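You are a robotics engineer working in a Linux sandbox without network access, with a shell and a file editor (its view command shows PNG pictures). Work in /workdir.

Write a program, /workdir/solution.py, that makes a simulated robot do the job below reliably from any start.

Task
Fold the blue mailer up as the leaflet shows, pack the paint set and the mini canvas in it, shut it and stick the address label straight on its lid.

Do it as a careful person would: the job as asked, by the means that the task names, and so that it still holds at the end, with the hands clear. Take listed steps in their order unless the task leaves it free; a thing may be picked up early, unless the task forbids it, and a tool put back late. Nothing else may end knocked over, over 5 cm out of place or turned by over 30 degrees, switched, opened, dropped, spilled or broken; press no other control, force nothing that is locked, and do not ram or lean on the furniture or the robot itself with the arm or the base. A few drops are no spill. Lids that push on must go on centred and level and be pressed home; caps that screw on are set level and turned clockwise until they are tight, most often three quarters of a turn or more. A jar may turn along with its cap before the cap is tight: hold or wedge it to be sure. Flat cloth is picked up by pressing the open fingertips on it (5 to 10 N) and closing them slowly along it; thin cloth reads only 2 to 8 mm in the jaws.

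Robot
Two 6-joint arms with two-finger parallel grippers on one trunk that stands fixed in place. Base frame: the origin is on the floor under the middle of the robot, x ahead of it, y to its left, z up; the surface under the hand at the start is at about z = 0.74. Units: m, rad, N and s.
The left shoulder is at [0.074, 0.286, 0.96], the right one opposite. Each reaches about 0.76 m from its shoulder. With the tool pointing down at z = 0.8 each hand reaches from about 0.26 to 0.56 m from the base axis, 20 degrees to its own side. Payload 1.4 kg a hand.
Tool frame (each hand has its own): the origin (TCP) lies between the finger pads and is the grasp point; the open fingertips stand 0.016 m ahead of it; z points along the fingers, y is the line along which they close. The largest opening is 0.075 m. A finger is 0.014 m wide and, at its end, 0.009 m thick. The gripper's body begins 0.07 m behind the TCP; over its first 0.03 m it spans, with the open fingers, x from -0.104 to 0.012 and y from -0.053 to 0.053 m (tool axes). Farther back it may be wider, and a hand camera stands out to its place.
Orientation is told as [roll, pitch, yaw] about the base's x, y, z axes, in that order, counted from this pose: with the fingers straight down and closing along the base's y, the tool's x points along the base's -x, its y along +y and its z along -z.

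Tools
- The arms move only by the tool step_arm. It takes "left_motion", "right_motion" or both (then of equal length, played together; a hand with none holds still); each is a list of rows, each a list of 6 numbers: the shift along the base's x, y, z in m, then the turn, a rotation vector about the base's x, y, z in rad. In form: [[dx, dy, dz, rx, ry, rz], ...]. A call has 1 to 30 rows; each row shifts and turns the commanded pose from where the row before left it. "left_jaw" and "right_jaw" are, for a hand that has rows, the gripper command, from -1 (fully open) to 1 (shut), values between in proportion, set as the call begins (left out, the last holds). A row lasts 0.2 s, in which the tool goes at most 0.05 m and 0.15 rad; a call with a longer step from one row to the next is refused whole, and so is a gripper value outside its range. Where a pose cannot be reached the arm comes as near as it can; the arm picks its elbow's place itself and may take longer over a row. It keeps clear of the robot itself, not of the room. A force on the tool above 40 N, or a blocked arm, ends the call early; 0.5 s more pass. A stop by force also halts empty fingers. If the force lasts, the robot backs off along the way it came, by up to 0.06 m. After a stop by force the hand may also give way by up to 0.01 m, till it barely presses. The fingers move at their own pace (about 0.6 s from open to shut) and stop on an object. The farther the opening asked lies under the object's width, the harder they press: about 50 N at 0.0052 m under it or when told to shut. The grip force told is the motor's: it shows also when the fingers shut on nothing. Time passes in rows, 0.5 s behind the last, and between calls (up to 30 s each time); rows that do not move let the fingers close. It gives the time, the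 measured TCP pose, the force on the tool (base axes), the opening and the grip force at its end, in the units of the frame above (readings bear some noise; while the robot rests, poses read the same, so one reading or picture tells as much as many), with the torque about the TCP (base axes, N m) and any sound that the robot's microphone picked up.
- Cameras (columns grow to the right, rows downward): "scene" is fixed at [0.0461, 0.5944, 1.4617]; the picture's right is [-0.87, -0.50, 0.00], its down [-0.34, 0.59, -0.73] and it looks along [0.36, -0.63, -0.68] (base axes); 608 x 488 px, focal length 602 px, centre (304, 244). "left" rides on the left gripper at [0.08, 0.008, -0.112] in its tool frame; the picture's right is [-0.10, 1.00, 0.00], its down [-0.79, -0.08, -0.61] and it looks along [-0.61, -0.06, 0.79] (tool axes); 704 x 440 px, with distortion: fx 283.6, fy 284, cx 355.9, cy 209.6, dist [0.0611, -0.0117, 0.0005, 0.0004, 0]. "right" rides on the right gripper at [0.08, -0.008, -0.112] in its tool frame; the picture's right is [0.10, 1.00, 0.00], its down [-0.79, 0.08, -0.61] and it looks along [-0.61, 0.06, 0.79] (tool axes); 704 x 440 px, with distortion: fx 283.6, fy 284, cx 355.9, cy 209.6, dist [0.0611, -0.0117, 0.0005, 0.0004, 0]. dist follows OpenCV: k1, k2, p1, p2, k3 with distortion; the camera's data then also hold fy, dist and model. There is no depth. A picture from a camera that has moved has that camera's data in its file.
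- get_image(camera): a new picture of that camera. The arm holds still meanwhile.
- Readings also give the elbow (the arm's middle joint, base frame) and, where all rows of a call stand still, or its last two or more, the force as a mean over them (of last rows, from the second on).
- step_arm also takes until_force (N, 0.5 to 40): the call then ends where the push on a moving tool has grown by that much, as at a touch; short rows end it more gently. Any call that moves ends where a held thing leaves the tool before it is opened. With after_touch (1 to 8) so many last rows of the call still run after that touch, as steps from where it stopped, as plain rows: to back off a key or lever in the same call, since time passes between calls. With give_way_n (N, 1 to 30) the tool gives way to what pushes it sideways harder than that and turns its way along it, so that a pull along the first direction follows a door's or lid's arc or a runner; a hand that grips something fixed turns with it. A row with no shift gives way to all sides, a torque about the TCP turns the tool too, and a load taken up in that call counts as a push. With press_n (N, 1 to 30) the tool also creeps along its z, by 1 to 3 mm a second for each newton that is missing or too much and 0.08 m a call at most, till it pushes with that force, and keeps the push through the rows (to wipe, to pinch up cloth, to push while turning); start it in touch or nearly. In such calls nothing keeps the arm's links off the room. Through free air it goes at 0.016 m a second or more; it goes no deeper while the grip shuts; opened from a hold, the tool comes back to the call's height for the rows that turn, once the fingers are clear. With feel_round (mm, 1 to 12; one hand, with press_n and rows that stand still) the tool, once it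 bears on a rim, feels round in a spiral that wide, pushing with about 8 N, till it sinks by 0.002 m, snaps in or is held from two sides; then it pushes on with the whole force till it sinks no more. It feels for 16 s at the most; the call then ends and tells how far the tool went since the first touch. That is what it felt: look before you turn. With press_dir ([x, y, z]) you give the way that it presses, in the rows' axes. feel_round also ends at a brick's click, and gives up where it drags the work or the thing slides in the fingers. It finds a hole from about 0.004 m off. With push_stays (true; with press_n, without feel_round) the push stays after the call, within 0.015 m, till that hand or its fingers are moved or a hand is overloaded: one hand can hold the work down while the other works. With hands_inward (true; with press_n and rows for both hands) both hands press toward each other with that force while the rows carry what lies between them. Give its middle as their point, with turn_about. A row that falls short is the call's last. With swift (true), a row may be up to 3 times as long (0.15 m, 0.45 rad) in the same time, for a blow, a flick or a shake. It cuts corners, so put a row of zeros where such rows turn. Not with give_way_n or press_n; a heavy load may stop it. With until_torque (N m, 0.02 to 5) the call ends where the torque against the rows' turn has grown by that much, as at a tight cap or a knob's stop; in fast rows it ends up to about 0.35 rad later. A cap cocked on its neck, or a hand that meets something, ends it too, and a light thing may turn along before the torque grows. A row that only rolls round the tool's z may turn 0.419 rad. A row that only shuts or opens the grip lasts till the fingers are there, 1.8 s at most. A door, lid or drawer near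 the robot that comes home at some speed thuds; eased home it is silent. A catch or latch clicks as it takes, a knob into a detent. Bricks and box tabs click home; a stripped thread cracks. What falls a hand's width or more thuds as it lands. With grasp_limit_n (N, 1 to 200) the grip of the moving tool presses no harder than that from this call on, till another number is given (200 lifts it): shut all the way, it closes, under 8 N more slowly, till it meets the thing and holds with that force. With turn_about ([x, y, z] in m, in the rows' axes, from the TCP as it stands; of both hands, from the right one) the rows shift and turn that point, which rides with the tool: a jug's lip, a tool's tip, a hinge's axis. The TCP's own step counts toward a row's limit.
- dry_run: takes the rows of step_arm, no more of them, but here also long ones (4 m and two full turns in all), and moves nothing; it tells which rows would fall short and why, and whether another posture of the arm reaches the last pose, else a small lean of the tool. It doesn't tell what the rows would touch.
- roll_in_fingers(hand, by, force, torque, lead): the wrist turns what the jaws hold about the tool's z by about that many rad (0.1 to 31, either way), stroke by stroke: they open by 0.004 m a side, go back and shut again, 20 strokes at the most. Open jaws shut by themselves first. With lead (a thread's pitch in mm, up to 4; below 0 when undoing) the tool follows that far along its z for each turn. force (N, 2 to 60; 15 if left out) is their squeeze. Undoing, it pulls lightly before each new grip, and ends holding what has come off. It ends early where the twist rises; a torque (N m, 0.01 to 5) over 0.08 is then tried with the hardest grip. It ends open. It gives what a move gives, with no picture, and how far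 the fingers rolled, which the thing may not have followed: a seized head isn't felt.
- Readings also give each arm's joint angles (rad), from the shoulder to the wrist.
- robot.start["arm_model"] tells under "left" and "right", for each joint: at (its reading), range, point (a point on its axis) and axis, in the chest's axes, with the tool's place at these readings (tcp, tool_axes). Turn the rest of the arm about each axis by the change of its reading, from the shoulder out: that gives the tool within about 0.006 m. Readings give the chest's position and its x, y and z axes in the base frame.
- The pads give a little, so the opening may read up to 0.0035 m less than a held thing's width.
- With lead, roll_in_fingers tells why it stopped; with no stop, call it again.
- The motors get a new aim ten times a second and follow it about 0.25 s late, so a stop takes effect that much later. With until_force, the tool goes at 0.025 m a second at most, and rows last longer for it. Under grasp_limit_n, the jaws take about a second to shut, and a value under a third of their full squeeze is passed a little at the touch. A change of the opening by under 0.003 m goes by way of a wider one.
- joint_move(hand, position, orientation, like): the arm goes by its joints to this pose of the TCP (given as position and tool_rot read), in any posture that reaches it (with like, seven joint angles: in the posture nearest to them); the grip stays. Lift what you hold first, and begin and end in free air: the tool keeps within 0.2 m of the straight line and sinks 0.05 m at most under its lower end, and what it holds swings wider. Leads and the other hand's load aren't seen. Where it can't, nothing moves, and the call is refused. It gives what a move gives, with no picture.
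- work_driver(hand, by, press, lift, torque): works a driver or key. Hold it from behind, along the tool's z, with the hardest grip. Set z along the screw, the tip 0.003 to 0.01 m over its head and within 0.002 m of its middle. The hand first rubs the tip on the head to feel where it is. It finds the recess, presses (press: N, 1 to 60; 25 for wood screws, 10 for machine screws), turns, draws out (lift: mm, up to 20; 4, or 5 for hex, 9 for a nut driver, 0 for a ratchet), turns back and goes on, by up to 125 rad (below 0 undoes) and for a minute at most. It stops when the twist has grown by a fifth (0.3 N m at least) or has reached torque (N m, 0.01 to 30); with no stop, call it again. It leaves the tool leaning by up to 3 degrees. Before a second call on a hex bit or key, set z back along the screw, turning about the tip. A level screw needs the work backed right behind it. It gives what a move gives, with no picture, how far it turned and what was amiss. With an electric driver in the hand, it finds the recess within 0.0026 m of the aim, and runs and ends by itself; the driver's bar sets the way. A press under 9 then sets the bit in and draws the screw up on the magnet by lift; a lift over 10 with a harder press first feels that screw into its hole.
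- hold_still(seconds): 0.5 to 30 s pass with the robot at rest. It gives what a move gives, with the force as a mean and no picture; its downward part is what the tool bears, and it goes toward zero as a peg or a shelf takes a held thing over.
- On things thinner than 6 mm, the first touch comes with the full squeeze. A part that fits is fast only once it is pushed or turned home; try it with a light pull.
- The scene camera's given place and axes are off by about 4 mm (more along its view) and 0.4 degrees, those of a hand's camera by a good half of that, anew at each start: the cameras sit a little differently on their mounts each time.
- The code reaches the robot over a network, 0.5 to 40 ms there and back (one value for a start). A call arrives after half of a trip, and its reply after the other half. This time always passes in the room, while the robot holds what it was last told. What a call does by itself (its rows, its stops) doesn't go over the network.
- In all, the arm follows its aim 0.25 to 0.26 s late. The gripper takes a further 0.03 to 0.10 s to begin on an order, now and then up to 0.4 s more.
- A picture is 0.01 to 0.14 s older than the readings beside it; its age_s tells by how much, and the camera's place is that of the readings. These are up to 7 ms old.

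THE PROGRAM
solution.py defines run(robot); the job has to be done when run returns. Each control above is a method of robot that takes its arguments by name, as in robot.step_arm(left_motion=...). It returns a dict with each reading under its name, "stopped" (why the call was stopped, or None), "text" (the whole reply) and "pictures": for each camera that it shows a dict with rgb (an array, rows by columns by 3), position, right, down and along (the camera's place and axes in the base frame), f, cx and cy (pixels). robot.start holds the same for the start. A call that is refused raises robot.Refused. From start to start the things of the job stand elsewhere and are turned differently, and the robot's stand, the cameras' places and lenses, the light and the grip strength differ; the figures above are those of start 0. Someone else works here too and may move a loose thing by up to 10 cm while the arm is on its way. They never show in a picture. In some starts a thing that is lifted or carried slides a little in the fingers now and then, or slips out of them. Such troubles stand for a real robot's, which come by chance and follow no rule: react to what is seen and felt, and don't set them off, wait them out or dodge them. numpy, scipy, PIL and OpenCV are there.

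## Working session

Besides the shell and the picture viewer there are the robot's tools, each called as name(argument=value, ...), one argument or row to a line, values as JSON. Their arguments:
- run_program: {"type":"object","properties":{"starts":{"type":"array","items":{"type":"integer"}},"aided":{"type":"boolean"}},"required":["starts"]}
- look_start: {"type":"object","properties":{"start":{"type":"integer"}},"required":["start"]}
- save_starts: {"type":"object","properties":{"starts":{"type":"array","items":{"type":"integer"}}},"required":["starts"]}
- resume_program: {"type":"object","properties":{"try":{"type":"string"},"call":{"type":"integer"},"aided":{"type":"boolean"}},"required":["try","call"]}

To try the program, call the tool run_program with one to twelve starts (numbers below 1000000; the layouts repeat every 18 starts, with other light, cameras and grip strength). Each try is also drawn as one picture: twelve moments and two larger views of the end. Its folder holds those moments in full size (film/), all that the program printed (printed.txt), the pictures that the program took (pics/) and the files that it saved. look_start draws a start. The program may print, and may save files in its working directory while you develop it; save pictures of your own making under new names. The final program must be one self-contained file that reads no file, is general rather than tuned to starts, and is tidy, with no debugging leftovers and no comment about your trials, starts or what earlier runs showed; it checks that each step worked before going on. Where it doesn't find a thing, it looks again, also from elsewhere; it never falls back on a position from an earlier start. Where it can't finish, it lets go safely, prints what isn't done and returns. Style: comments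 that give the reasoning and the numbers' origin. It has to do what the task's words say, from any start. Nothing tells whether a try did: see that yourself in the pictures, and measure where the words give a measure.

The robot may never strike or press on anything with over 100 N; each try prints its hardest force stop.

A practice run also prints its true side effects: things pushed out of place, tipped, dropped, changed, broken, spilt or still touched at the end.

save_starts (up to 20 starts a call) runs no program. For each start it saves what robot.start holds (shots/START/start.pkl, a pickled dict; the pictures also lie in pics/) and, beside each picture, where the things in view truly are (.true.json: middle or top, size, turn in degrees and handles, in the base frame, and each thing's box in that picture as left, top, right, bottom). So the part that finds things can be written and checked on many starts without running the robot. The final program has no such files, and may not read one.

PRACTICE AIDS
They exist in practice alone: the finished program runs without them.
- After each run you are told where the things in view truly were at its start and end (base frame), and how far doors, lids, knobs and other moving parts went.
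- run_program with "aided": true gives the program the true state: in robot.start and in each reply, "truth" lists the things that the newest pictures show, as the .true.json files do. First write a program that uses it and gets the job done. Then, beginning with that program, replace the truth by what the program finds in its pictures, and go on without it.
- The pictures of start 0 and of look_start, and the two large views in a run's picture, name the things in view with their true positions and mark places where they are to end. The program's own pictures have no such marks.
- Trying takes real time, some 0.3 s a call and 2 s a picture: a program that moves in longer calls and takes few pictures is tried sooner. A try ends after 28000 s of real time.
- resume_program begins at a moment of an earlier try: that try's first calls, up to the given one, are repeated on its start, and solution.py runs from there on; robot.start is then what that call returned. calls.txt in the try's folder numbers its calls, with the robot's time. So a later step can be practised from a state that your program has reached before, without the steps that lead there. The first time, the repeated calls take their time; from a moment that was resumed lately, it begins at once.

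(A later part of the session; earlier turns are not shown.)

```bash
cd /workdir && cat src/plan.py src/mailer.py x.py e47.py src/dev.py
```

```text
class Room:
    """The table and how far each point above it is from the things that stand there."""
    CELL = 0.007
    CORNER = np.array([0.0, -0.77, TABLE])
    SHAPE, LEVELS = (130, 220), 80

    def __init__(self, heights, table):
        self.heights, self.table = heights, table
        points = self.cells()[:, :, None] + (np.arange(self.LEVELS) * self.CELL)[:, None] * EZ
        plate = trunk_distance(points)
        # What else each kind of thing must keep off: a hand that works alone has the other arm parked beside it.
        # The shelf's size includes the margin that the robot keeps with its hands, which the card doesn't need.
        self.robot = {"card": plate + 0.012, "hand": plate} | {
            hand: np.minimum(plate, box_distance(points, pose([0.19, -side * 0.41, 1.17]), [0.18, 0.085, 0.21]))
            for hand, side in zip(HANDS, (1, -1))}
        self.set_things([])

    @classmethod
    def unseen(cls):
        """The room before it is mapped: the table's loose things are up to 0.08 m high, leaflets stand at its back."""
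        x = cls.cells()[..., 0]
        return cls(np.clip(3 * (x - 0.48), 0.08, 0.35), x > 0)

    @classmethod
    def mapped(cls, views, blank, boxes):
        """From pictures of the table with the flat blank and some known loose things on it."""
        cells = cls.cells()
        wood, free = [camera.shows("wood") for camera in views], [1 - camera.hidden for camera in views]

        def shows_table(z):
            """Whether about half of the pictures show the table behind each cell at this height."""
            seen, in_view = (sum(table_map(camera, np.float32(image), cls.CELL, cls.CORNER[:2], cls.SHAPE, TABLE + z)
                                 for camera, image in zip(views, images)) for images in (wood, free))
            return seen > np.maximum(0.9, 0.42 * in_view)

        bare = ndimage.binary_opening(shows_table(0), np.ones((3, 3)))
        # The table is square to the robot; its front and its left end are where most of the wood stops.
        rows, columns = np.flatnonzero(bare.sum(1) > 25), np.flatnonzero(bare.sum(0) > 15)
        table = np.zeros(cls.SHAPE, bool)
        table[rows[0] + 1:, :columns[-1]] = True
        flat = apply(inv(blank), cells)
        known = bare | ~table | np.array([[cv2.pointPolygonTest(OUTLINE.astype(np.float32), p[:2], True) > -0.012
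                                           for p in row] for row in flat])
        for T, half in boxes:
            known |= (np.abs(apply(inv(T), cells))[..., :2] < half[:2] + 0.012 + half[2]).all(-1)
        known = ~ndimage.binary_opening(~known, np.ones((3, 3)), border_value=1)
        # Where no table shows past a thing, it is a leaflet, which leans back by 1 in 3.
        behind = cells[..., 0] - np.maximum.accumulate(np.where(known, cells[..., 0], 0), 0)
        heights = np.where(known, 0, np.minimum(0.01 + 3 * behind, 0.4))
        for z in np.arange(0.22, 0.01, -0.02):
            heights[~known & shows_table(z)] = z
        return cls(heights, table)

    @classmethod
    def cells(cls):
        return np.dstack([*(np.indices(cls.SHAPE) * cls.CELL + cls.CORNER[:2, None, None]), np.full(cls.SHAPE, TABLE)])

    def set_things(self, boxes):
        """Adds loose things, each a pose and its half sizes, to what stands fixed."""
        heights = self.heights.copy()
        for T, half in boxes:
            under = (np.abs(apply(inv(T), self.cells()))[..., :2] < half[:2]).all(-1)
            heights[under] = np.maximum(heights[under], T[2, 3] + half[2] - TABLE)
        free = (np.arange(self.LEVELS) + 0.5) * self.CELL > heights[..., None]
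        field = (ndimage.distance_transform_edt(free) - 0.5) * self.CELL
        self.fields = {kind: np.minimum(field, near).astype(np.float32).ravel() for kind, near in self.robot.items()}

    def index(self, points, axis):
        cell = ((points[..., axis] - self.CORNER[axis]) / self.CELL + 0.5).astype(np.int32)
        return np.clip(cell, 0, (*self.SHAPE, self.LEVELS)[axis] - 1)

    def gap(self, balls, kind="hand"):
        flat = (self.index(balls, 0) * self.SHAPE[1] + self.index(balls, 1)) * self.LEVELS + self.index(balls, 2)
        return (self.fields[kind][flat] - balls[..., 3]).min(-1)

    def bears(self, points):
        return self.table[self.index(points, 0), self.index(points, 1)].all(-1)


# A clearance of GOOD covers what the arms' calibration and their sag leave open; under TIGHT nothing is tried.
GOOD, TIGHT = 0.014, 0.005


class Way:
    """One hand's part in a step: key poses in the mailer's frame, the first of them in free air."""
    presses = False   # on the card, so that the table must be under its last pose

    def __init__(self, poses, shape, cost=0.0, **how):
        self.poses, self.shape, self.cost = np.array(poses), shape, cost
        self.__dict__.update(how)

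    def clearance(self, arm, stations, room, alone):
        T = stations[:, None] @ self.poses
        gap = np.where(room.bears(T[:, -1:, :3, 3]) | (not self.presses), 1.0, -1.0)
        for k in range(len(self.poses)):
            ok = gap > TIGHT
            gap[ok] = np.minimum(gap[ok], arm.reach(T[ok, k]))
        for k in range(len(self.poses)):
            ok = gap > TIGHT
            balls = arm.kin.shape(T[ok, k], self.shape[OUTERMOST])
            gap[ok] = np.minimum(gap[ok], room.gap(balls, arm.hand if alone else "hand"))
        return gap


class Step:
    """Something to be done to the mailer. It offers ways for the working hand and for one that holds."""
    name = ""
    support = [(0, 0)]   # places on the blank (mm) that need the table under them

    def ways(self, m):
        raise NotImplementedError

    def holds(self, m):
        return None

    def states(self, m):
        return [m]


class Choice:
    """The best way of doing a step, for each of many places of the mailer (stations)."""

    def __init__(self, step, bench):
        self.step, self.m, self.room, self.arms = step, bench.mailer.moved(np.eye(4)), bench.room, bench.arms
        self.ways, self.holds = step.ways(self.m), step.holds(self.m)
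        self.weigh(bench.mailer.T[None])

    def weigh(self, stations):
        step, m, room, self.stations = self.step, self.m, self.room, stations
        self.space = np.where(room.bears(placed(stations, np.pad(step.support, ((0, 0), (0, 2))) / 1000)), 1.0, -1.0)
        for state in step.states(m):
            # The card may come nearer to things than a hand may: where it lies is known better.
            self.space = np.minimum(self.space, mailer_gap(state, stations, room) + 0.008)
        self.work = self.values(self.ways, self.space > TIGHT, room, self.holds is None)
        self.value = self.work.max((0, 1))
        if self.holds is not None:
            self.hold = self.values(self.holds, self.value > TIGHT, room, False)
            self.value = np.minimum(self.work.max(1), self.hold.max(1)[::-1]).max(0)

    def values(self, ways, wanted, room, alone):
        """Clearance less cost, by arm, way and station."""
        out = np.full((2, max(1, len(ways)), len(wanted)), -1.0)
        for (a, arm), (w, way) in itertools.product(enumerate(self.arms), enumerate(ways)):
            gap = np.minimum(way.clearance(arm, self.stations[wanted], room, alone), self.space[wanted])
            out[a, w, wanted] = np.minimum(gap, 2 * GOOD) - way.cost
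        return out

    def best(self, k):
        """At one station: the value, the working arm and its way, the holding arm and its way."""
        best = (-1.0, None, None, None, None)
        S = self.stations[k]
        for flat in np.argsort(-self.work[..., k], None)[:12]:
            a, w = np.unravel_index(flat, self.work.shape[:2])
            value = self.work[a, w, k]
            if value <= max(best[0], TIGHT):
                break
            arm, way, other = self.arms[a], self.ways[w], self.arms[1 - a]
            if self.holds is None:
                return value, arm, way, None, None
            swept = cKDTree(arm.kin.shape(S @ way.poses, way.shape)[:, :-7, :3].reshape(-1, 3))
            wrist = arm.kin.shape(S @ way.poses, way.shape)
            wrist = wrist[wrist[..., 3] > 0.01]
            for h in np.argsort(-self.hold[1 - a, :, k])[:40]:
                if self.hold[1 - a, h, k] <= max(best[0], TIGHT):
                    break
                balls = other.kin.shape(S @ self.holds[h].poses[-1], SHUT_HAND)
                apart = min((swept.query(balls[:, :3])[0] - balls[:, 3]).min() - 0.007, gap_between(wrist, balls))
                both = min(value, self.hold[1 - a, h, k], apart)
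                if both > best[0]:
                    best = (both, arm, way, other, self.holds[h])
        return best


def mailer_gap(m, stations, room):
    """How far the mailer is from the things on the table, and from the robot, at each station."""
    gaps, rims = [], m.rims()
    for part in np.array_split(stations, len(stations) // 2000 + 1):
        gaps.append(room.gap(placed(part, rims), "card"))
    return np.concatenate(gaps)


def handles(m):
    """Grasps on standing flaps by which the mailer can be slid about."""
    spots = [("front", u, -84) for u in (-35, 35)] + [("tuck", 0, 232)]
    spots += [(("inner", s), s * 188, 0) for s in (1, -1)] + [(("wing", s), s * 104, 160) for s in (1, -1)]
    spots = [(name, u, v) for name, u, v in spots if 55 < m.slope(name) < 110 and m.at(name, u, v)[2] < 0.075]
    ways = []
    for (name, u, v), flip, tilt in itertools.product(spots, (1, -1), (0, -20, 20) if len(spots) < 4 else (0,)):
        G = m.grasping(name, u, v, flip, tilt)
        poses = [shifted(G, -0.055 * G[:3, 2]), G]
        if m.gap(placed(np.array(poses), AJAR_HAND), [name]).min() > 0.005:
            ways.append(Way(poses, AJAR_HAND, abs(tilt) * 1e-4, name=name, spot=(u, v), flip=flip, tilt=tilt))
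    return ways


class Routes:
    """The stations that the mailer can be slid to, with what it takes to get there."""
    STEP = (0.015, 0.015, math.radians(7.5))
    REGRASP = 25   # as costly as so many steps

    def __init__(self, bench):
        m, room = bench.mailer.moved(np.eye(4)), bench.room
        here = np.r_[bench.mailer.T[:2, 3], yaw_of(bench.mailer.T)]
        spans = [np.arange(min(0, round((low - at) / step)), max(0, round((high - at) / step)) + 1)
                 for at, step, low, high in zip(here, self.STEP, (0.2, -0.34), (0.54, 0.22))] + [np.arange(48)]
        index = np.stack(np.meshgrid(*spans, indexing="ij"), -1)
        places = here + index.reshape(-1, 3) * self.STEP
        stations = np.array([on_table(0, 0, yaw) for yaw in places[:48, 2]])[index[..., 2].ravel()]
        stations[:, :2, 3] = places[:, :2]
        first = np.flatnonzero(~index.reshape(-1, 3).any(1))[0]
        gap = mailer_gap(m, stations, room)
        middle = placed(stations, np.array([[0, 0.02, 0, 0], [0, 0.06, 0, 0]]))
        free = (gap >= min(0.004, gap[first])) & room.bears(middle)
        free[first] = True
        number = np.where(free, np.cumsum(free) - 1, -1).reshape(index.shape[:3])
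        self.stations, self.gap, self.first, n = stations[free], gap[free], number.ravel()[first], free.sum()
        self.grasps = [(arm, way) for arm in bench.rig.arms.values() for way in handles(m)]
        # One layer of the graph for the mailer let go, and one for each grasp.
        padded = np.pad(number, ((1, 1), (1, 1), (0, 0)), constant_values=-1)
        steps = [(np.roll(padded, d, (0, 1, 2))[1:-1, 1:-1][number >= 0], np.linalg.norm(d))
                 for d in itertools.product((-1, 0, 1), repeat=3) if d > (0, 0, 0)]
        near = np.clip(1 - self.gap / 0.015, 0, 2) * 6
        edges = [(np.zeros(0, int),) * 3]
        for layer, (arm, way) in enumerate(self.grasps, 1):
            reach = way.clearance(arm, self.stations, room, True)
            ok = reach > 0.01
            a = np.flatnonzero(ok)
            edges.append((a, a + layer * n, self.REGRASP * (0.5 + 100 * way.cost) + 0 * a))
            for b, length in steps:
                a = np.flatnonzero(ok & (b >= 0) & ok[b])
                edges.append((a + layer * n, b[a] + layer * n, length * (1 + near[a] + near[b[a]])))
        a, b, cost = map(np.concatenate, zip(*edges))
        graph = sparse.csr_matrix((cost, (a, b)), shape=(n * (len(self.grasps) + 1),) * 2)
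        cost, self.before = dijkstra(graph, False, self.first, True)
        self.cost = cost[:n]

    def first_stroke(self, goal):
        """The grasp and the stations of the first part of the way to a station, and whether that is all of it."""
        nodes, n = [goal], len(self.stations)
        while nodes[-1] != self.first:
            nodes.append(self.before[nodes[-1]])
        stroke = list(itertools.takewhile(lambda node: node >= n, nodes[-2::-1]))
        return self.grasps[stroke[0] // n - 1], self.stations[np.array(stroke) % n], len(stroke) == len(nodes) - 2


def make_panels():
    """name: (parent, a point on the crease, the way from the crease into the panel, outline), on the flat blank (m).

    The sizes were measured on pictures of the blank. A name's second part is the side: 1 right, -1 left.
    """
    tuck = [(73.6, 203), (73.7, 235), (71, 243), (66.3, 249.3), (59.6, 253.5), (52, 255.3)]
    front = [(85, -49), (85, -108.2), (10, -108.2), (7, -101)]
    table = {"floor": (None, (0, 0), (0, 1), box_corners(-88.4, 88.4, -49, 49)),
             "front": ("floor", (0, -49), (0, -1), [(-u, v) for u, v in front] + [(0, -98)] + front[::-1]),
             "back": ("floor", (0, 49), (0, 1), box_corners(-85, 85, 49, 108.2)),
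             "lid": ("back", (0, 108.2), (0, 1), box_corners(-78.5, 78.5, 108.2, 203)),
             "tuck": ("lid", (0, 203), (0, 1), tuck + [(-u, v) for u, v in tuck[::-1]])}
    ear = [(85, 52), (128, 52), (131, 55), (131, 89.8), (105.6, 104.4), (85, 105.6)]
    wing = [(77, 109.5), (90, 113.2), (103, 121.2), (116, 134.3), (128, 150), (128, 177.4), (77, 196)]
    for s in (1, -1):
        sides = {"front ear": ("front", 85, [(u, -v) for u, v in ear[::-1]]),
                 "back ear": ("back", 85, ear),
                 "wing": ("lid", 77, wing),
                 "outer": ("floor", 88.4, box_corners(88.4, 147.3, -50.3, 50.3)),
                 "top": (("outer", s), 147.3, box_corners(147.3, 154.1, -46, 46)),
                 "inner": (("top", s), 154.1, [(154.1, -46), (212, -43), (212, 43), (154.1, 46)])}
        for name, (parent, crease, outline) in sides.items():
            table[name, s] = (parent, (s * crease, 0), (s, 0), [(s * u, v) for u, v in outline[::s]])
    return {name: (parent, np.array([*at, 500 * CARD]) / 1000, np.array([*way, 0.0]), np.array(outline) / 1000)
            for name, (parent, at, way, outline) in table.items()}


def hull_sides(outline):
    corners = outline[ConvexHull(outline).vertices]
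    along = np.roll(corners, -1, 0) - corners
    normals = np.c_[along[:, 1], -along[:, 0]] / np.linalg.norm(along, axis=1)[:, None]
    return normals, dot(normals, corners)


def along_outline(outline, step):
    points = [np.linspace(a, b, int(np.linalg.norm(b - a) / step) + 1, endpoint=False)
              for a, b in zip(outline, np.roll(outline, -1, 0))]
    return np.pad(np.vstack(points), ((0, 0), (0, 1)), constant_values=CARD / 2)


HEIGHT = 62   # mm, of the side walls
PANELS = make_panels()
SIDES = {name: hull_sides(panel[3]) for name, panel in PANELS.items()}
EDGES = {name: along_outline(panel[3], 0.025) for name, panel in PANELS.items()}


class Mailer:
    """Where the floor lies and how far each crease is folded (degrees; 0 flat, 90 as in the shut box)."""

    def __init__(self, T, angles=None):
        self.T = T
        self.angles = {name: 0.0 for name in PANELS} | (angles or {})
        self.frames = {"floor": T}

    def folded(self, angles):
        return Mailer(self.T, self.angles | angles)

    def moved(self, T):
        return Mailer(T, self.angles)

    def frame(self, name):
        """The pose that takes a panel's points from the flat blank to where they are now."""
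        if name not in self.frames:
            parent, at, way, _ = PANELS[name]
            self.frames[name] = self.frame(parent) @ turn_about(at, cross(way, EZ), math.radians(self.angles[name]))
        return self.frames[name]

    def slope(self, name):
        """A panel's angle with those of the parallel creases before it."""
        parent, _, way, _ = PANELS[name]
        return self.angles[name] + (self.slope(parent) if parent != "floor" and way @ PANELS[parent][2] > 0 else 0)

    def at(self, name, u, v, w=1.5):
        """A point given in mm on the flat blank; w is 0 on the outer face and 3 on the inner."""
        return apply(self.frame(name), np.array([u, v, w]) / 1000)

    def way(self, name, u, v, w):
        return self.frame(name)[:3, :3] @ unit([u, v, w])

    def crease(self, name, along=0):
        """A frame on a panel's crease, fixed to its parent: x outward, y along the crease, z to the inner face."""
        parent, at, way, outline = PANELS[name]
        side = cross(EZ, way)
        return self.frame(parent) @ pose(at + along / 1000 * np.abs(side), np.c_[way, side, EZ])

    def gap(self, balls, skip=()):
        """The distance between some balls and the panels; a little short off their corners."""
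        gaps = []
        for name in PANELS:
            if name not in skip:
                p = apply(inv(self.frame(name)), balls[..., :3])
                normals, offsets = SIDES[name]
                beside = np.maximum((p[..., :2] @ normals.T - offsets).max(-1), 0)
                gaps.append((np.hypot(beside, p[..., 2] - CARD / 2) - CARD / 2 - balls[..., 3]).min(-1))
        return np.min(gaps, 0)

    def rims(self):
        """Points along the edges of all panels, as balls."""
        points = np.vstack([apply(self.frame(name), EDGES[name]) for name in PANELS])
        return np.c_[points, np.zeros(len(points))]

    def touching(self, name, u, v, axes, face=-1, level=False):
        """The tool pose with the shut fingers at (u, v) and just on a panel's outer (-1) or inner (1) face."""
        F = self.frame(name)
        T = with_tip(self.at(name, u, v, 1.5 + 1.5 * face), axes)
        p = apply(inv(F) @ T, FINGER_EDGES)
        outline = PANELS[name][3]
        over = ((p[:, :2] >= outline.min(0)) & (p[:, :2] <= outline.max(0))).all(1)
        depth = (CARD / 2 - face * (p[over, 2] - CARD / 2)).max()
        away = F[:3, 2] * [1, 1, not level]
        return shifted(T, face * depth * away / (away @ away))

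    def grasping(self, name, u, v, flip, tilt=0):
        """The tool pose with the jaws across a panel, coming over its free edge, tilted in the panel's plane."""
        F = self.frame(name)[:3, :3]
        return tool(self.at(name, u, v), -F @ rot(math.radians(tilt) * EZ) @ PANELS[name][2], flip * F[:, 2])

    def leaning(self, toward, lean, facing):
        """Tool axes: the fingers' flat side faces one way, then the wrist leans toward another (degrees from u)."""
        axis = rot(math.radians(toward) * EZ) @ EY
        return self.T[:3, :3] @ rot(math.radians(lean) * axis) @ rot(math.radians(facing - 180) * EZ) @ DOWN


def crease_moment(length, angle, most=0):
    """What a crease pushes back with (N m) at this angle, when it has been folded that far or to most before."""
    # Measured: the card keeps 0.565 of every degree beyond 13, and springs with 3 N m a radian and metre.
    return 3.0 * length * math.radians(angle - 0.565 * max(0, max(angle, most) - 13))

def short(n):
    w=n[12:].split(); s={'left':-1,'right':1}.get(w[0])
    k=' '.join(w[1:] if s else w); k={'front wall':'front','back wall':'back','tuck flap':'tuck','lid wing':'wing','outer wall':'outer','wall top':'top','inner wall':'inner'}.get(k,k)
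    return (k,s) if s else k
def debug(*a): print(*[round(v,3) if isinstance(v,float) else v for v in a])
def peek(b,arm=None):
    r=b.rig.robot; n0=r.n
    for c in ([arm.hand] if arm else [])+['scene']:
        b.rig.look(c)
        if arm and r.truth['blue mailer']['n']==r.n: break
    for v in r.truth.values():
        if v['n']>n0: v['n']=r.n
    return r.truth['blue mailer']
def sounds(b):
    r=b.rig.robot; k=getattr(r,'heard',0) if 'heard' in r.__dict__ else 0; r.heard=len(r.log)
    return ' '.join(l for _,_,x in r.log[k:] for l in x.get('text','').splitlines() if 'sound' in l.lower() or 'click' in l.lower())
def debug_look(b,arm,*a):
    m=peek(b,arm); M=b.mailer.T
    debug('  ',*a,(tip_of(inv(M)@arm.now())*1000).round(1),(arm.force@M[:3,:3]).round(0),round(arm.opening*1000,1),round(arm.squeeze),b.rig.robot.angles(),m['centre'][:2],m['yaw'],m['tilt'] or '',b.rig.reply.get('stopped') or '',sounds(b))
def true_look(b,arm=None):
    m=peek(b,arm); r=b.rig.robot; yaw=np.radians(m['yaw']); B=b.mailer.T
    if np.cos(yaw)*B[0,0]+np.sin(yaw)*B[1,0]<0: yaw+=np.pi
    b.mailer=Mailer(b.G@on_table(*m['centre'][:2],yaw),b.mailer.angles|{short(n):t['now'] for n,t in r.truth.items() if 'now' in t and t['n']==r.n})
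    debug('   look',r.angles(),m['centre'][:2],m['yaw'],m['tilt'] or '','' if m['n']==r.n else 'OLD',sounds(b))
Bench.look=true_look
def look_round(b):
    r=b.rig.robot; n0=r.n
    for a in b.arms:
        b.park(b.other(a))
        for T in (pose([0.27,a.side*0.12,0.97],DOWN),pose([0.27,a.side*0.08,0.96],attitude(a,30,15))):
            b.travel(a,T); b.rig.look(a.hand)
    b.park(); b.rig.look('scene')
    for v in r.truth.values():
        if v['n']>n0: v['n']=r.n
    b.mailer=b.mailer.folded({short(n):t['now'] for n,t in r.truth.items() if 'now' in t and t['n']==r.n})
    print('unseen',set(PANELS)-{short(n) for n,t in r.truth.items() if 'now' in t and t['n']==r.n})
def fresh(robot):
    b=Bench(Rig(robot)); b.survey(); m=robot.truth['blue mailer']; blank=b.mailer.T
    B=on_table(*m['centre'][:2],np.radians(m['yaw'])); B=B if B[:3,0]@blank[:3,0]>0 else B@pose(axes=rot(np.pi*EZ)); b.G=blank@inv(B)
    return b
def begin(robot,around=False):
    rig,ex=restore(robot); b=Bench(rig); b.mailer=Mailer(ex['B'],ex.get('angles')); b.G=ex['G']; b.room=Room(ex['heights'].astype(float),ex['table'])
    for t,T in zip(b.things,ex['things']): t.T=T
    b.room.set_things([t.box() for t in b.things if t.T is not None])
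    for a in b.arms: a.read(robot.start)
    b.look()
    if around: look_round(b); print({k:round(v) for k,v in b.mailer.angles.items()})
    return b
def keep(b,name):
    mark(b.rig,name,B=b.mailer.T,G=b.G,angles=b.mailer.angles,heights=b.room.heights.astype(np.float16),table=b.room.table,things=[t.T for t in b.things]); print('  t',round(b.rig.reply['t']),'cpu',round(time.process_time()))
def creases():
    return [Crease('front',59.2,(-30,30),168),Crease('tuck',52.3,(-25,25))]+[Crease(('top',s),64.7,(-22,22)) for s in (1,-1)]+[Crease(('wing',s),51,(163.7,),162) for s in (1,-1)]
def main(robot):
    b=fresh(robot); keep(b,'a')
    b.do(creases()); keep(b,'b')
    b.do([BackWall()]); keep(b,'c')
    b.do([Ear(w,s) for w in ('front','back') for s in (1,-1)]); keep(b,'d')
    for side in (1,-1):
        b.do([OuterWall(side)]); keep(b,'e%d'%side)
        step,plan=b.arrange([RollOver(side)]); print(plan[0].hand,plan[1].how); step.run(b,*plan); keep(b,'f%d'%side)
        if not locked(b.mailer,side): break


import pickle,base64,builtins,traceback
np.set_printoptions(precision=2,suppress=True,linewidth=200)
_out=open('out.txt','w')
def print(*a): builtins.print(*a,file=_out,flush=True)
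class Rec:
    """development only: records all replies"""
    def __init__(s, robot):
        s.r=robot; s.start=robot.start; s.Refused=robot.Refused; s.log=[('start',{},robot.start)]; s.n=N0; s.truth={}; s.marks={}; s.last={}
        s.see(robot.start)
    def see(s,r):
        for t in r.get('truth',[]): s.truth[t['name']]=dict(t,n=s.n)
    def __getattr__(s,name):
        f=getattr(s.r,name)
        def g(**k):
            s.n+=1; r=f(**k); s.see(r)
            rr=dict(r,n=s.n)
            if 'pictures' in rr:
                rr['pictures']={c:dict(p,rgb=cv2.imencode('.png',np.asarray(p['rgb']))[1]) for c,p in rr['pictures'].items()}
            s.log.append((name,k,rr)); return r
        return g
    def angles(s):
        return ' '.join(f"{''.join(w[0] for w in n[12:].split())}={t['now']:.0f}" for n,t in sorted(s.truth.items()) if 'now' in t and t['n']==s.n and abs(t['now']-s.last.get(n,0))>1.5 and not s.last.update({n:t['now']}))
    def save(s): pickle.dump(s.log,open('log.pkl','wb'))
def mark(rig,name,**extra):
    r=rig.robot; d={h:{k:v for k,v in a.__dict__.items() if k!='kin'} for h,a in rig.arms.items()}
    r.marks[name]=dict(n=r.n,arms=d,kin={h:a.kin.__dict__ for h,a in rig.arms.items()},extra=extra)
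    r.marks[name]=pickle.loads(pickle.dumps(r.marks[name]))
    pickle.dump(r.marks,open('marks.pkl','wb')); print('== mark',name,r.n)
def restore(robot):
    rig=Rig.__new__(Rig); rig.robot=robot; rig.arms={}; rig.reply=robot.start; rig.clicks=0
    for h in HANDS:
        a=Arm.__new__(Arm); a.__dict__.update(STATE['arms'][h]); a.kin=Kinematics.__new__(Kinematics); k=a.kin; k.__dict__.update(STATE['kin'][h]); rig.arms[h]=a
        k.zero,_,o=k.layout(k.tool); k.sense=np.sign([k.axes[0,2],1,1,1,k.axes[4]@o,k.axes[5]@k.tool[:3,2]])
        a.usual_weight=a.weight(a.kin.posture(pose([0.38,0.1*a.side,0.78],DOWN)))[1]
    rig.left,rig.right=rig.arms['left'],rig.arms['right']
    rig.take(robot.start)
    for a in rig.arms.values():
        if np.linalg.norm(a.reading[:3,3]-a.command[:3,3])>0.004: print('anchor',a.hand,(a.reading[:3,3]-a.command[:3,3])*1000); rig.anchor(a)
    return rig,STATE['extra']
def run(robot):
    rec=Rec(robot)
    try: main(rec)
    except Exception: print(traceback.format_exc()); builtins.print('EXC')
    finally: rec.save()
```

```bash
cd /workdir && cat src/kin.py src/see.py src/survey.py src/things.py
```

```text
import contextlib
import itertools
import math
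import re
import time

import cv2
import numpy as np
from scipy import ndimage, optimize, sparse
from scipy.sparse.csgraph import dijkstra
from scipy.spatial import ConvexHull, cKDTree
from scipy.spatial.distance import cdist
from scipy.spatial.transform import Rotation

EX, EY, EZ = np.eye(3)
HANDS = ("left", "right")
TABLE = 0.740
DOWN = np.diag([-1.0, 1.0, -1.0])   # tool axes (columns) at tool_rot = 0


def unit(v):
    v = np.asarray(v, float)
    return v / np.linalg.norm(v)


def cross(a, b):
    """np.cross for one pair, many times faster."""
    return np.array([a[1] * b[2] - a[2] * b[1], a[2] * b[0] - a[0] * b[2], a[0] * b[1] - a[1] * b[0]])


def dot(a, b):
    return (a * b).sum(-1)


def rot(vec):
    """Rotation matrix of a rotation vector."""
    return cv2.Rodrigues(np.asarray(vec, float))[0]


def rotvec(matrix):
    return Rotation.from_matrix(matrix).as_rotvec()


def wrap(angle):
    return (angle + np.pi) % (2 * np.pi) - np.pi


def pose(position=(0, 0, 0), axes=None):
    T = np.eye(4)
    T[:3, 3] = position
    if axes is not None:
        T[:3, :3] = axes
    return T


def inv(T):
    return pose(-T[:3, :3].T @ T[:3, 3], T[:3, :3].T)


def apply(T, points):
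    return np.asarray(points, float) @ T[:3, :3].T + T[:3, 3]


def turn_about(point, axis, angle):
    R = rot(np.asarray(axis, float) * angle)
    return pose(point - R @ point, R)


def between(A, B, s):
    """The pose a share s of the way from A to B."""
    turn = rotvec(B[:3, :3] @ A[:3, :3].T)
    return pose(A[:3, 3] + s * (B[:3, 3] - A[:3, 3]), rot(s * turn) @ A[:3, :3])


def shifted(T, shift):
    return pose(T[:3, 3] + shift, T[:3, :3])


def nudged(T, step):
    """T moved by a shift and a rotation vector in its own axes."""
    return T @ pose(step[:3], rot(step[3:]))


def on_table(x, y, yaw):
    return pose([x, y, TABLE], rot(yaw * EZ))


def yaw_of(T):
    return math.atan2(T[1, 0], T[0, 0])


def least_squares(errors, x, step, scale=None, rounds=4):
    """Gauss-Newton from x. Errors far beyond scale count little. Gives x, its errors and its information."""
    x = np.array(x, float)
    for _ in range(rounds):
        e = errors(x)
        J = np.array([(errors(x + d) - e) / step for d in step * np.eye(len(x))]).T
        change = np.zeros(len(x))
        for k in range(1 if scale is None else 4):
            weight = np.ones(len(e)) if k == 0 else 1 / (1 + ((e + J @ change) / scale) ** 2)
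            information = (J.T * weight) @ J + 1e-9 * np.eye(len(x))
            change = -np.linalg.solve(information, (J.T * weight) @ e)
        x += change
    return x, errors(x), information


def read_pose(reply, hand):
    R = Rotation.from_euler("xyz", reply[hand + "_tool_rot"]).as_matrix() @ DOWN
    return pose(reply[hand + "_position"], R)


class Kinematics:
    """One arm, from robot.start["arm_model"]; the unused third joint is left out."""
    JOINTS = [0, 1, 3, 4, 5, 6]
    # From the model: where the last two axes cross (tool axes), and the three links in the arm's plane.
    WRIST = np.array([-0.044, 0.0, -0.1663])
    UPPER_ARM, FOREARM, WRIST_LINK = 0.264, 0.2523, 0.074

    def __init__(self, start, hand):
        m = start["arm_model"][hand]
        chest = np.asarray(start["chest position"], float)
        self.at = np.array(m["at"])[self.JOINTS]
        self.range = np.array(m["range"])[self.JOINTS]
        self.points = np.array(m["point"])[self.JOINTS] + chest
        self.axes = np.array([unit(m["axis"][j]) for j in self.JOINTS])
        R = np.array(m["tool_axes"], float).T
        self.tool = pose(m["tcp"] + chest, Rotation.from_matrix(R).as_matrix())
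        self.zero, _, outward = self.layout(self.tool)
        self.sense = np.sign([self.axes[0, 2], 1, 1, 1, self.axes[4] @ outward, self.axes[5] @ R[:, 2]])

    def forward(self, q):
        """Tool pose, and a point on and the direction of each joint's axis."""
        T, points, axes = np.eye(4), [], []
        for p, a, d in zip(self.points, self.axes, q - self.at):
            points.append(apply(T, p))
            axes.append(T[:3, :3] @ a)
            T = T @ turn_about(p, a, d)
        return T @ self.tool, np.array(points), np.array(axes)

    def jacobian(self, q):
        T, points, axes = self.forward(q)
        return T, np.vstack([np.cross(axes, T[:3, 3] - points).T, axes.T])

    def layout(self, T):
        """The arm for tool poses, elbow up: its bends (NaN if too far), its joints' places, the fifth axis."""
        x, z = T[..., :3, 0], T[..., :3, 2]
        wrist = T[..., :3, :3] @ self.WRIST + T[..., :3, 3]
        away = wrist - self.points[0]
        heading = np.arctan2(away[..., 1], away[..., 0])
        radial = np.stack([np.cos(heading), np.sin(heading), 0 * heading], -1)
        normal = np.cross(EZ, radial)
        outward = np.cross(z, normal)
        outward /= np.linalg.norm(outward, axis=-1, keepdims=True) + 1e-12
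        pitch_joint = wrist + self.WRIST_LINK * np.cross(outward, normal)
        span = pitch_joint - self.points[0] - 0.02 * radial - 0.041 * EZ
        length, rise = np.linalg.norm(span, axis=-1), np.arctan2(span[..., 2], dot(span, radial))
        a, b = self.UPPER_ARM, self.FOREARM
        length = np.where((length < a + b) & (length > a - b), length, np.nan)
        upper = rise + np.arccos((length ** 2 + a ** 2 - b ** 2) / (2 * length * a))
        fore = rise - np.arccos((length ** 2 + b ** 2 - a ** 2) / (2 * length * b))
        pitch = np.arctan2(outward[..., 2], dot(outward, radial))
        roll = np.arctan2(dot(np.cross(x, outward), z), -dot(x, outward))
        bends = np.stack([heading, -upper, upper - fore, fore - pitch, np.arcsin(dot(z, normal)), roll], -1)
        elbow = pitch_joint - b * np.nan_to_num(np.cos(fore)[..., None] * radial + np.sin(fore)[..., None] * EZ)
        return bends, (wrist, pitch_joint, elbow), outward

    def posture(self, T):
        """Joint angles for tool poses; the ranges aren't enforced."""
        return self.at + self.sense * (self.layout(T)[0] - self.zero)

    def margin(self, q):
        """Distance of the nearest joint from its end (rad); below 0 is out of range."""
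        # A nearly straight elbow can't be steered, so its range counts as shorter.
        ends = np.minimum(q - self.range[:, 0], self.range[:, 1] - q).min(-1)
        return np.nan_to_num(np.minimum(ends, q[..., 2] - 0.3), nan=-1)

    def shape(self, T, hand):
        """Balls that cover the hand, the wrist's motors and the forearm."""
        _, (wrist, pitch_joint, elbow), outward = self.layout(T)
        centres = [wrist + 0.064 * outward] + [pitch_joint + s * (elbow - pitch_joint) for s in np.linspace(0, 1, 6)]
        centres = np.stack(centres, -2)
        # The radii include the margin that the robot keeps between its arms.
        radii = np.broadcast_to(np.c_[[0.042, 0.045] + [0.036] * 5], centres.shape[:-1] + (1,))
        return np.concatenate([placed(T, hand), np.concatenate([centres, radii], -1)], -2)


class Camera:
    """A picture with its lens, and the pose (columns: right, down, along) it was taken from."""

    def __init__(self, picture):
        self.rgb = np.asarray(picture["rgb"])
        self.f = np.array([picture["f"], picture.get("fy", picture["f"])])
        # The given centre counts from the picture's corner, numpy from the first pixel's middle.
        self.centre = np.array([picture["cx"], picture["cy"]]) - 0.5
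        self.dist = np.array(picture.get("dist", np.zeros(5)), float)
        axes = np.array([picture["right"], picture["down"], picture["along"]], float).T
        self.T = pose(picture["position"], Rotation.from_matrix(axes).as_matrix())
        self.given, self.arm = self.T, None
        self.hidden, self.colours = np.zeros(self.rgb.shape[:2], np.uint8), {}

    @property
    def chroma(self):
        return self.rgb[..., 2].astype(np.float32) - self.rgb[..., 0]

    @property
    def blue(self):
        return self.chroma / (self.rgb[..., 2].astype(np.float32) + self.rgb[..., 0] + 20)

    def shows(self, colour):
        """1 where the picture has a colour, else 0. The limits lie between what the things show in any light."""
        if not self.colours:
            blue, light = self.blue, self.rgb.max(-1)
            # Colour casts and glare differ, so the other colours are told from the table as it looks in this picture.
            table = np.median(np.r_[blue[(blue < -0.06) & (light > 85)][::7], -0.12])
            warm = blue < 0.5 * table
            grey, orange = ~warm & (blue < 0.2), (blue < 1.4 * table - 0.04) & (light > 85)
            masks = {"card": blue > 0.22, "wood": warm & ~orange & (light > 85), "orange": orange,
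                     "white": grey & (light > 135), "dark": grey & (light < 125)}
            self.colours = {name: np.packbits(mask & (self.hidden == 0)) for name, mask in masks.items()}
        return np.unpackbits(self.colours[colour], count=self.hidden.size).reshape(self.hidden.shape).astype(np.float32)

    def hide(self, balls):
        """Marks what lies behind the hull of some balls."""
        depth = (balls[:, :3] - self.T[:3, 3]) @ self.T[:3, 2]
        balls = balls[depth > 0.02]
        # The balls cut the corners of the fingers' roots, which are nearest to the hand's camera.
        margin = np.interp(depth[depth > 0.02], [0.08, 0.14], [0.008, 0.002])[:, None, None]
        if len(balls):
            ring = np.array([(math.cos(a), math.sin(a), 0) for a in np.arange(8) * np.pi / 4]) @ self.T[:3, :3].T
            pixels = self.project(balls[:, None, :3] + (balls[:, None, 3:] + margin) * ring).reshape(-1, 2)
            cv2.fillConvexPoly(self.hidden, cv2.convexHull(pixels.astype(np.int32)), 1)

    def project(self, points, T=None):
        T = self.T if T is None else T
        p = (np.asarray(points, float) - T[:3, 3]) @ T[:3, :3]
        z = np.maximum(p[..., 2], 1e-3)
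        x, y = p[..., 0] / z, p[..., 1] / z
        k1, k2, p1, p2, k3 = self.dist
        r2 = np.minimum(x * x + y * y, 3.0)   # the polynomial holds inside the picture only
        g = 1 + r2 * (k1 + r2 * (k2 + r2 * k3))
        out = np.stack([x * g + 2 * p1 * x * y + p2 * (r2 + 2 * x * x),
                        y * g + p1 * (r2 + 2 * y * y) + 2 * p2 * x * y], -1)
        return out * self.f + self.centre

    def rays(self, pixels):
        K = np.array([[self.f[0], 0, self.centre[0]], [0, self.f[1], self.centre[1]], [0, 0, 1]])
        p = cv2.undistortPoints(np.asarray(pixels, float).reshape(-1, 1, 2), K, self.dist).reshape(-1, 2)
        return np.c_[p, np.ones(len(p))] @ self.T[:3, :3].T

    def on_plane(self, pixels, z):
        d = self.rays(pixels)
        return self.T[:3, 3] + d * ((z - self.T[2, 3]) / d[:, 2])[:, None]

    def inside(self, pixels, border=2):
        h, w = self.rgb.shape[:2]
        return ((pixels[..., 0] > border) & (pixels[..., 0] < w - 1 - border)
                & (pixels[..., 1] > border) & (pixels[..., 1] < h - 1 - border))


def sample(image, pixels):
    p = np.asarray(pixels, np.float32)
    flat = p.reshape(-1, p.shape[-2], 2) if p.ndim > 2 else p[None]
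    out = cv2.remap(image, flat[..., 0], flat[..., 1], cv2.INTER_LINEAR, borderMode=cv2.BORDER_REPLICATE)
    return out.reshape(p.shape[:-1] + image.shape[2:])


def parked(arm):
    """Out of the cameras' way, above everything that stands on the table."""
    return pose([0.25, arm.side * 0.42, 0.98], DOWN)


def attitude(arm, yaw=0, outward=0, back=0):
    """Tool axes: turned inward by yaw, the wrist then leaning to its own side and to the robot (degrees)."""
    lean = np.radians([-arm.side * outward, -back, 0])
    return rot(lean) @ rot(np.radians(-arm.side * yaw) * EZ) @ DOWN


# The attitudes span those in which the hands later work; every other one is taken from higher up.
SURVEY_ATTITUDES = [(0, 0, 0), (0, 25, -15), (0, 45, 0), (-45, 35, 0), (-70, 15, 10), (-45, 0, 0), (0, -20, 10),
                    (0, 0, 35), (45, 30, 25), (85, 0, 30), (90, 35, 0), (90, 0, 0), (45, 15, -20), (40, 0, 0)]


def survey_pose(arm, lens, blank, axes, clearance):
    """The pose in this attitude from which the hand's camera sees most of the blank's rim."""
    height = TABLE + clearance - (OPEN_HAND[:, :3] @ axes.T)[:, 2].min()
    rim = apply(blank, RIM[::4])
    # The leaflet stands just behind the blank.
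    farthest = max(0.50, rim[:, 0].max())
    options = []
    for x, y in itertools.product(np.arange(0.22, 0.47, 0.03), np.arange(-0.08, 0.27, 0.03)):
        T = pose([x, arm.side * y, height], axes)
        shape = placed(T, OPEN_HAND)
        if shape[:, 0].max() < farthest and trunk_gap(shape) > 0.04:
            pixels = lens.project(rim, T @ arm.mount)
            # The gripper hides the picture's lower half; a view from nearer the middle is sharper.
            seen = lens.inside(pixels, 15) & (pixels[:, 1] < 250)
            options.append((-seen.mean() + 0.5 * np.linalg.norm(T[:2, 3] - rim[:, :2].mean(0)), x, y, T))
    for *_, T in sorted(options)[:25]:
        if arm.kin.margin(arm.kin.posture(T)) > 0.08:
            return T
    return None


def fit_calibration(rig, sightings, blank):
    """Both arms' calibrations and the blank's pose, from camera poses that were seen against the blank."""
    arms = list(rig.arms.values())
    size = len(Arm.SPREAD)
    weights = {id(c): c.arm.weight(c.q) for c, _, _ in sightings if c.arm}
    whiten = [np.linalg.inv(np.linalg.cholesky(covariance)) for _, _, covariance in sightings]

    def unpack(z):
        fixes = {arm: Arm.USUAL + Arm.SPREAD * z[3 + k * size:3 + (k + 1) * size] for k, arm in enumerate(arms)}
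        return on_table(*(np.r_[blank[:2, 3], yaw_of(blank)] + 0.05 * z[:3])), fixes

    def errors(z):
        place, fixes = unpack(z)
        out = [z]
        for (camera, seen, _), W in zip(sightings, whiten):
            arm, T = camera.arm, camera.given
            if arm:
                T = arm.correction(camera.q, fixes[arm], weights[id(camera)]) @ camera.reading @ arm.lens(fixes[arm])
            d = inv(place @ seen) @ T
            out.append(W @ np.r_[d[:3, 3], cv2.Rodrigues(d[:3, :3])[0].ravel()])
        return np.concatenate(out)

    z, left_over, _ = least_squares(errors, np.zeros(3 + 2 * size), 1e-3, 4.0, 3)
    place, fixes = unpack(z)
    for arm in arms:
        command = arm.solve(arm.aim)[0]
        arm.fix = fixes[arm]
        arm.aim = arm.correction(arm.q) @ command
    return place, left_over[len(z):].reshape(-1, 6)


def calibrate(bench):
    """Finds the flat blank and uses it as the target on which both arms are calibrated. Gives it and all the views."""
    rig, arms = bench.rig, bench.arms
    start = [Camera(p) for p in rig.robot.start["pictures"].values()]
    bench.park()
    views = [rig.look(name) for name in ("scene",) + HANDS]
    blank, quality = find_blank(start + views)
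    if quality < 0.5:
        raise Trouble("the flat mailer isn't to be seen")
    for arm in arms:
        lens = Camera(rig.robot.start["pictures"][arm.hand])
        # The first two views are of the things on the arm's own side.
        poses = [pose([0.36, arm.side * 0.33, 0.96], attitude(arm, -40)), pose([0.36, arm.side * 0.2, 0.96], attitude(arm, 40))]
        # 0.1 m clears the label feeder, the tallest thing near the blank.
        poses += [survey_pose(arm, lens, blank, attitude(arm, *angles), 0.15 - 0.05 * (k % 4 > 0))
                  for k, angles in enumerate(SURVEY_ATTITUDES)]
        for T in poses:
            if T is not None:
                with contextlib.suppress(Trouble):
                    bench.travel(arm, T)
                    views.append(rig.look(arm.hand))
        bench.park(arm)
    sightings = []
    for camera in views:
        found = locate_camera(camera, blank, 0.12 if camera.arm else 0.02)
        if found:
            # How far the scene camera's given pose may be off.
            given = np.diag([0.004, 0.004, 0.008, 0.007, 0.007, 0.007]) ** 2 * (camera.arm is None)
            sightings.append((camera, found[0], found[1] + given))
    blank, errors = fit_calibration(rig, sightings, blank)
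    for camera in views[1:]:
        camera.T = camera.arm.correction(camera.q) @ camera.reading @ camera.arm.lens()
    for camera, seen, _ in sightings:
        camera.T = blank @ seen
    debug('calibration', len(sightings), len(views), np.sqrt((errors ** 2).mean(0)))
    return blank, views


class Thing:
    """A loose thing, known by the colour and the size (m) of its top."""

    def __init__(self, name, colour, length, width, height):
        self.name, self.colour, self.height = name, colour, height
        self.half = np.array([length, width, height]) / 2
        self.outline = np.array(box_corners(-1, 1, -1, 1)) * self.half[:2]
        self.T = None   # on the table under its middle

    def box(self):
        return shifted(self.T, self.height / 2 * EZ), self.half

    def layers(self):
        """Outlines on its top, each with what its colours count for it."""
        return [(self.outline, {self.colour: 1, "wood": -1, "card": -0.5})]

    def silhouette(self, camera):
        return 1 - camera.shows("wood") - camera.shows("card") - camera.hidden

    def find(self, cameras, within=None):
        """Looks for it all over the table, or within some distance of where it was. Gives how well it fits (0 to 1)."""
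        cell, corner, shape = 0.004, np.array([0.1, -0.66]), (170, 290)
        if within:
            corner, shape = self.T[:2, 3] - within - 0.1, (round(2 * (within + 0.1) / cell),) * 2
        layers = []
        for outline, colours in self.layers():
            votes = (sum(weight * camera.shows(colour) for colour, weight in colours.items()) for camera in cameras)
            layers.append((outline, mosaic(cameras, votes, cell, corner, shape, TABLE + self.height)))
        T, quality = match_outlines(layers, cell, corner, 3, 6)
        if quality > 0.35:
            self.T = self.refined(cameras, T)
        return quality

    def refined(self, cameras, T):
        """The pose near T at which its rim best fits its silhouette in the nearest pictures."""
        rim, normals = edge_points(self.outline, 0.003)
        views = []
        for camera in sorted(cameras, key=lambda c: np.linalg.norm(c.T[:3, 3] - T[:3, 3])):
            # Where a side is turned to the camera, its lower edge is the rim.
            facing = dot(apply(inv(T), camera.T[:3, 3]) - rim, normals) > 0
            points = rim + (self.height - 2 * self.half[2] * facing)[:, None] * EZ
            pixels = camera.project(apply(T, points + np.array([-0.008, 0.008])[:, None, None] * normals))
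            seen = (camera.inside(pixels) & (sample(camera.hidden, pixels) == 0)).all(0)
            if seen.mean() > 0.6 and len(views) < 6:
                views.append((camera, cv2.GaussianBlur(self.silhouette(camera), (0, 0), 1), points[seen], normals[seen]))

        def moved(x):
            return T @ pose([x[0], x[1], 0], rot(x[2] / self.half[0] * EZ))

        def misfit(x, depths):
            return sum((np.sign(depths) @ sample(image, camera.project(apply(moved(x), points + depths[:, None, None] * out)))).sum()
                       for camera, image, points, out in views)

        x = np.zeros(3)
        for reach in (0.006, 0.002):
            x = optimize.minimize(misfit, x, (np.linspace(-reach, reach, 6),), "Nelder-Mead", options={
                "initial_simplex": x + reach * np.eye(4, 3), "xatol": 1e-4, "fatol": 1.0}).x
        return moved(x)


class Label(Thing):
    """The label, which sticks out over the front edge of its dark feeder; its y runs toward the feeder."""
    BEHIND, FEEDER = 0.0475, np.array([0.06, 0.059, 0.0375])   # the feeder's middle from the label's; its half sizes

    def __init__(self):
        super().__init__("label", "white", 0.054, 0.07, 0)
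        self.height = 2 * self.FEEDER[2]

    def box(self):
        return self.T @ pose([0, self.BEHIND, self.height / 2]), self.FEEDER

    def layers(self):
        x, y, _ = self.FEEDER
        top = box_corners(-x, x, self.BEHIND - y, self.BEHIND + y)
        notch = self.outline[[0, 3, 2, 1]].clip([-1, self.BEHIND - y], 1)
        return [(self.outline, {"white": 1, "dark": -1, "wood": -1, "card": -1}),
                (np.vstack([top[:1], notch, top[1:]]), {"dark": 1, "white": -1, "wood": -1, "card": -1})]

    def silhouette(self, camera):
        return camera.shows("white")


def loose_things():
    return Thing("paint set", "orange", 0.11, 0.038, 0.018), Thing("canvas", "white", 0.076, 0.051, 0.017), Label()
```

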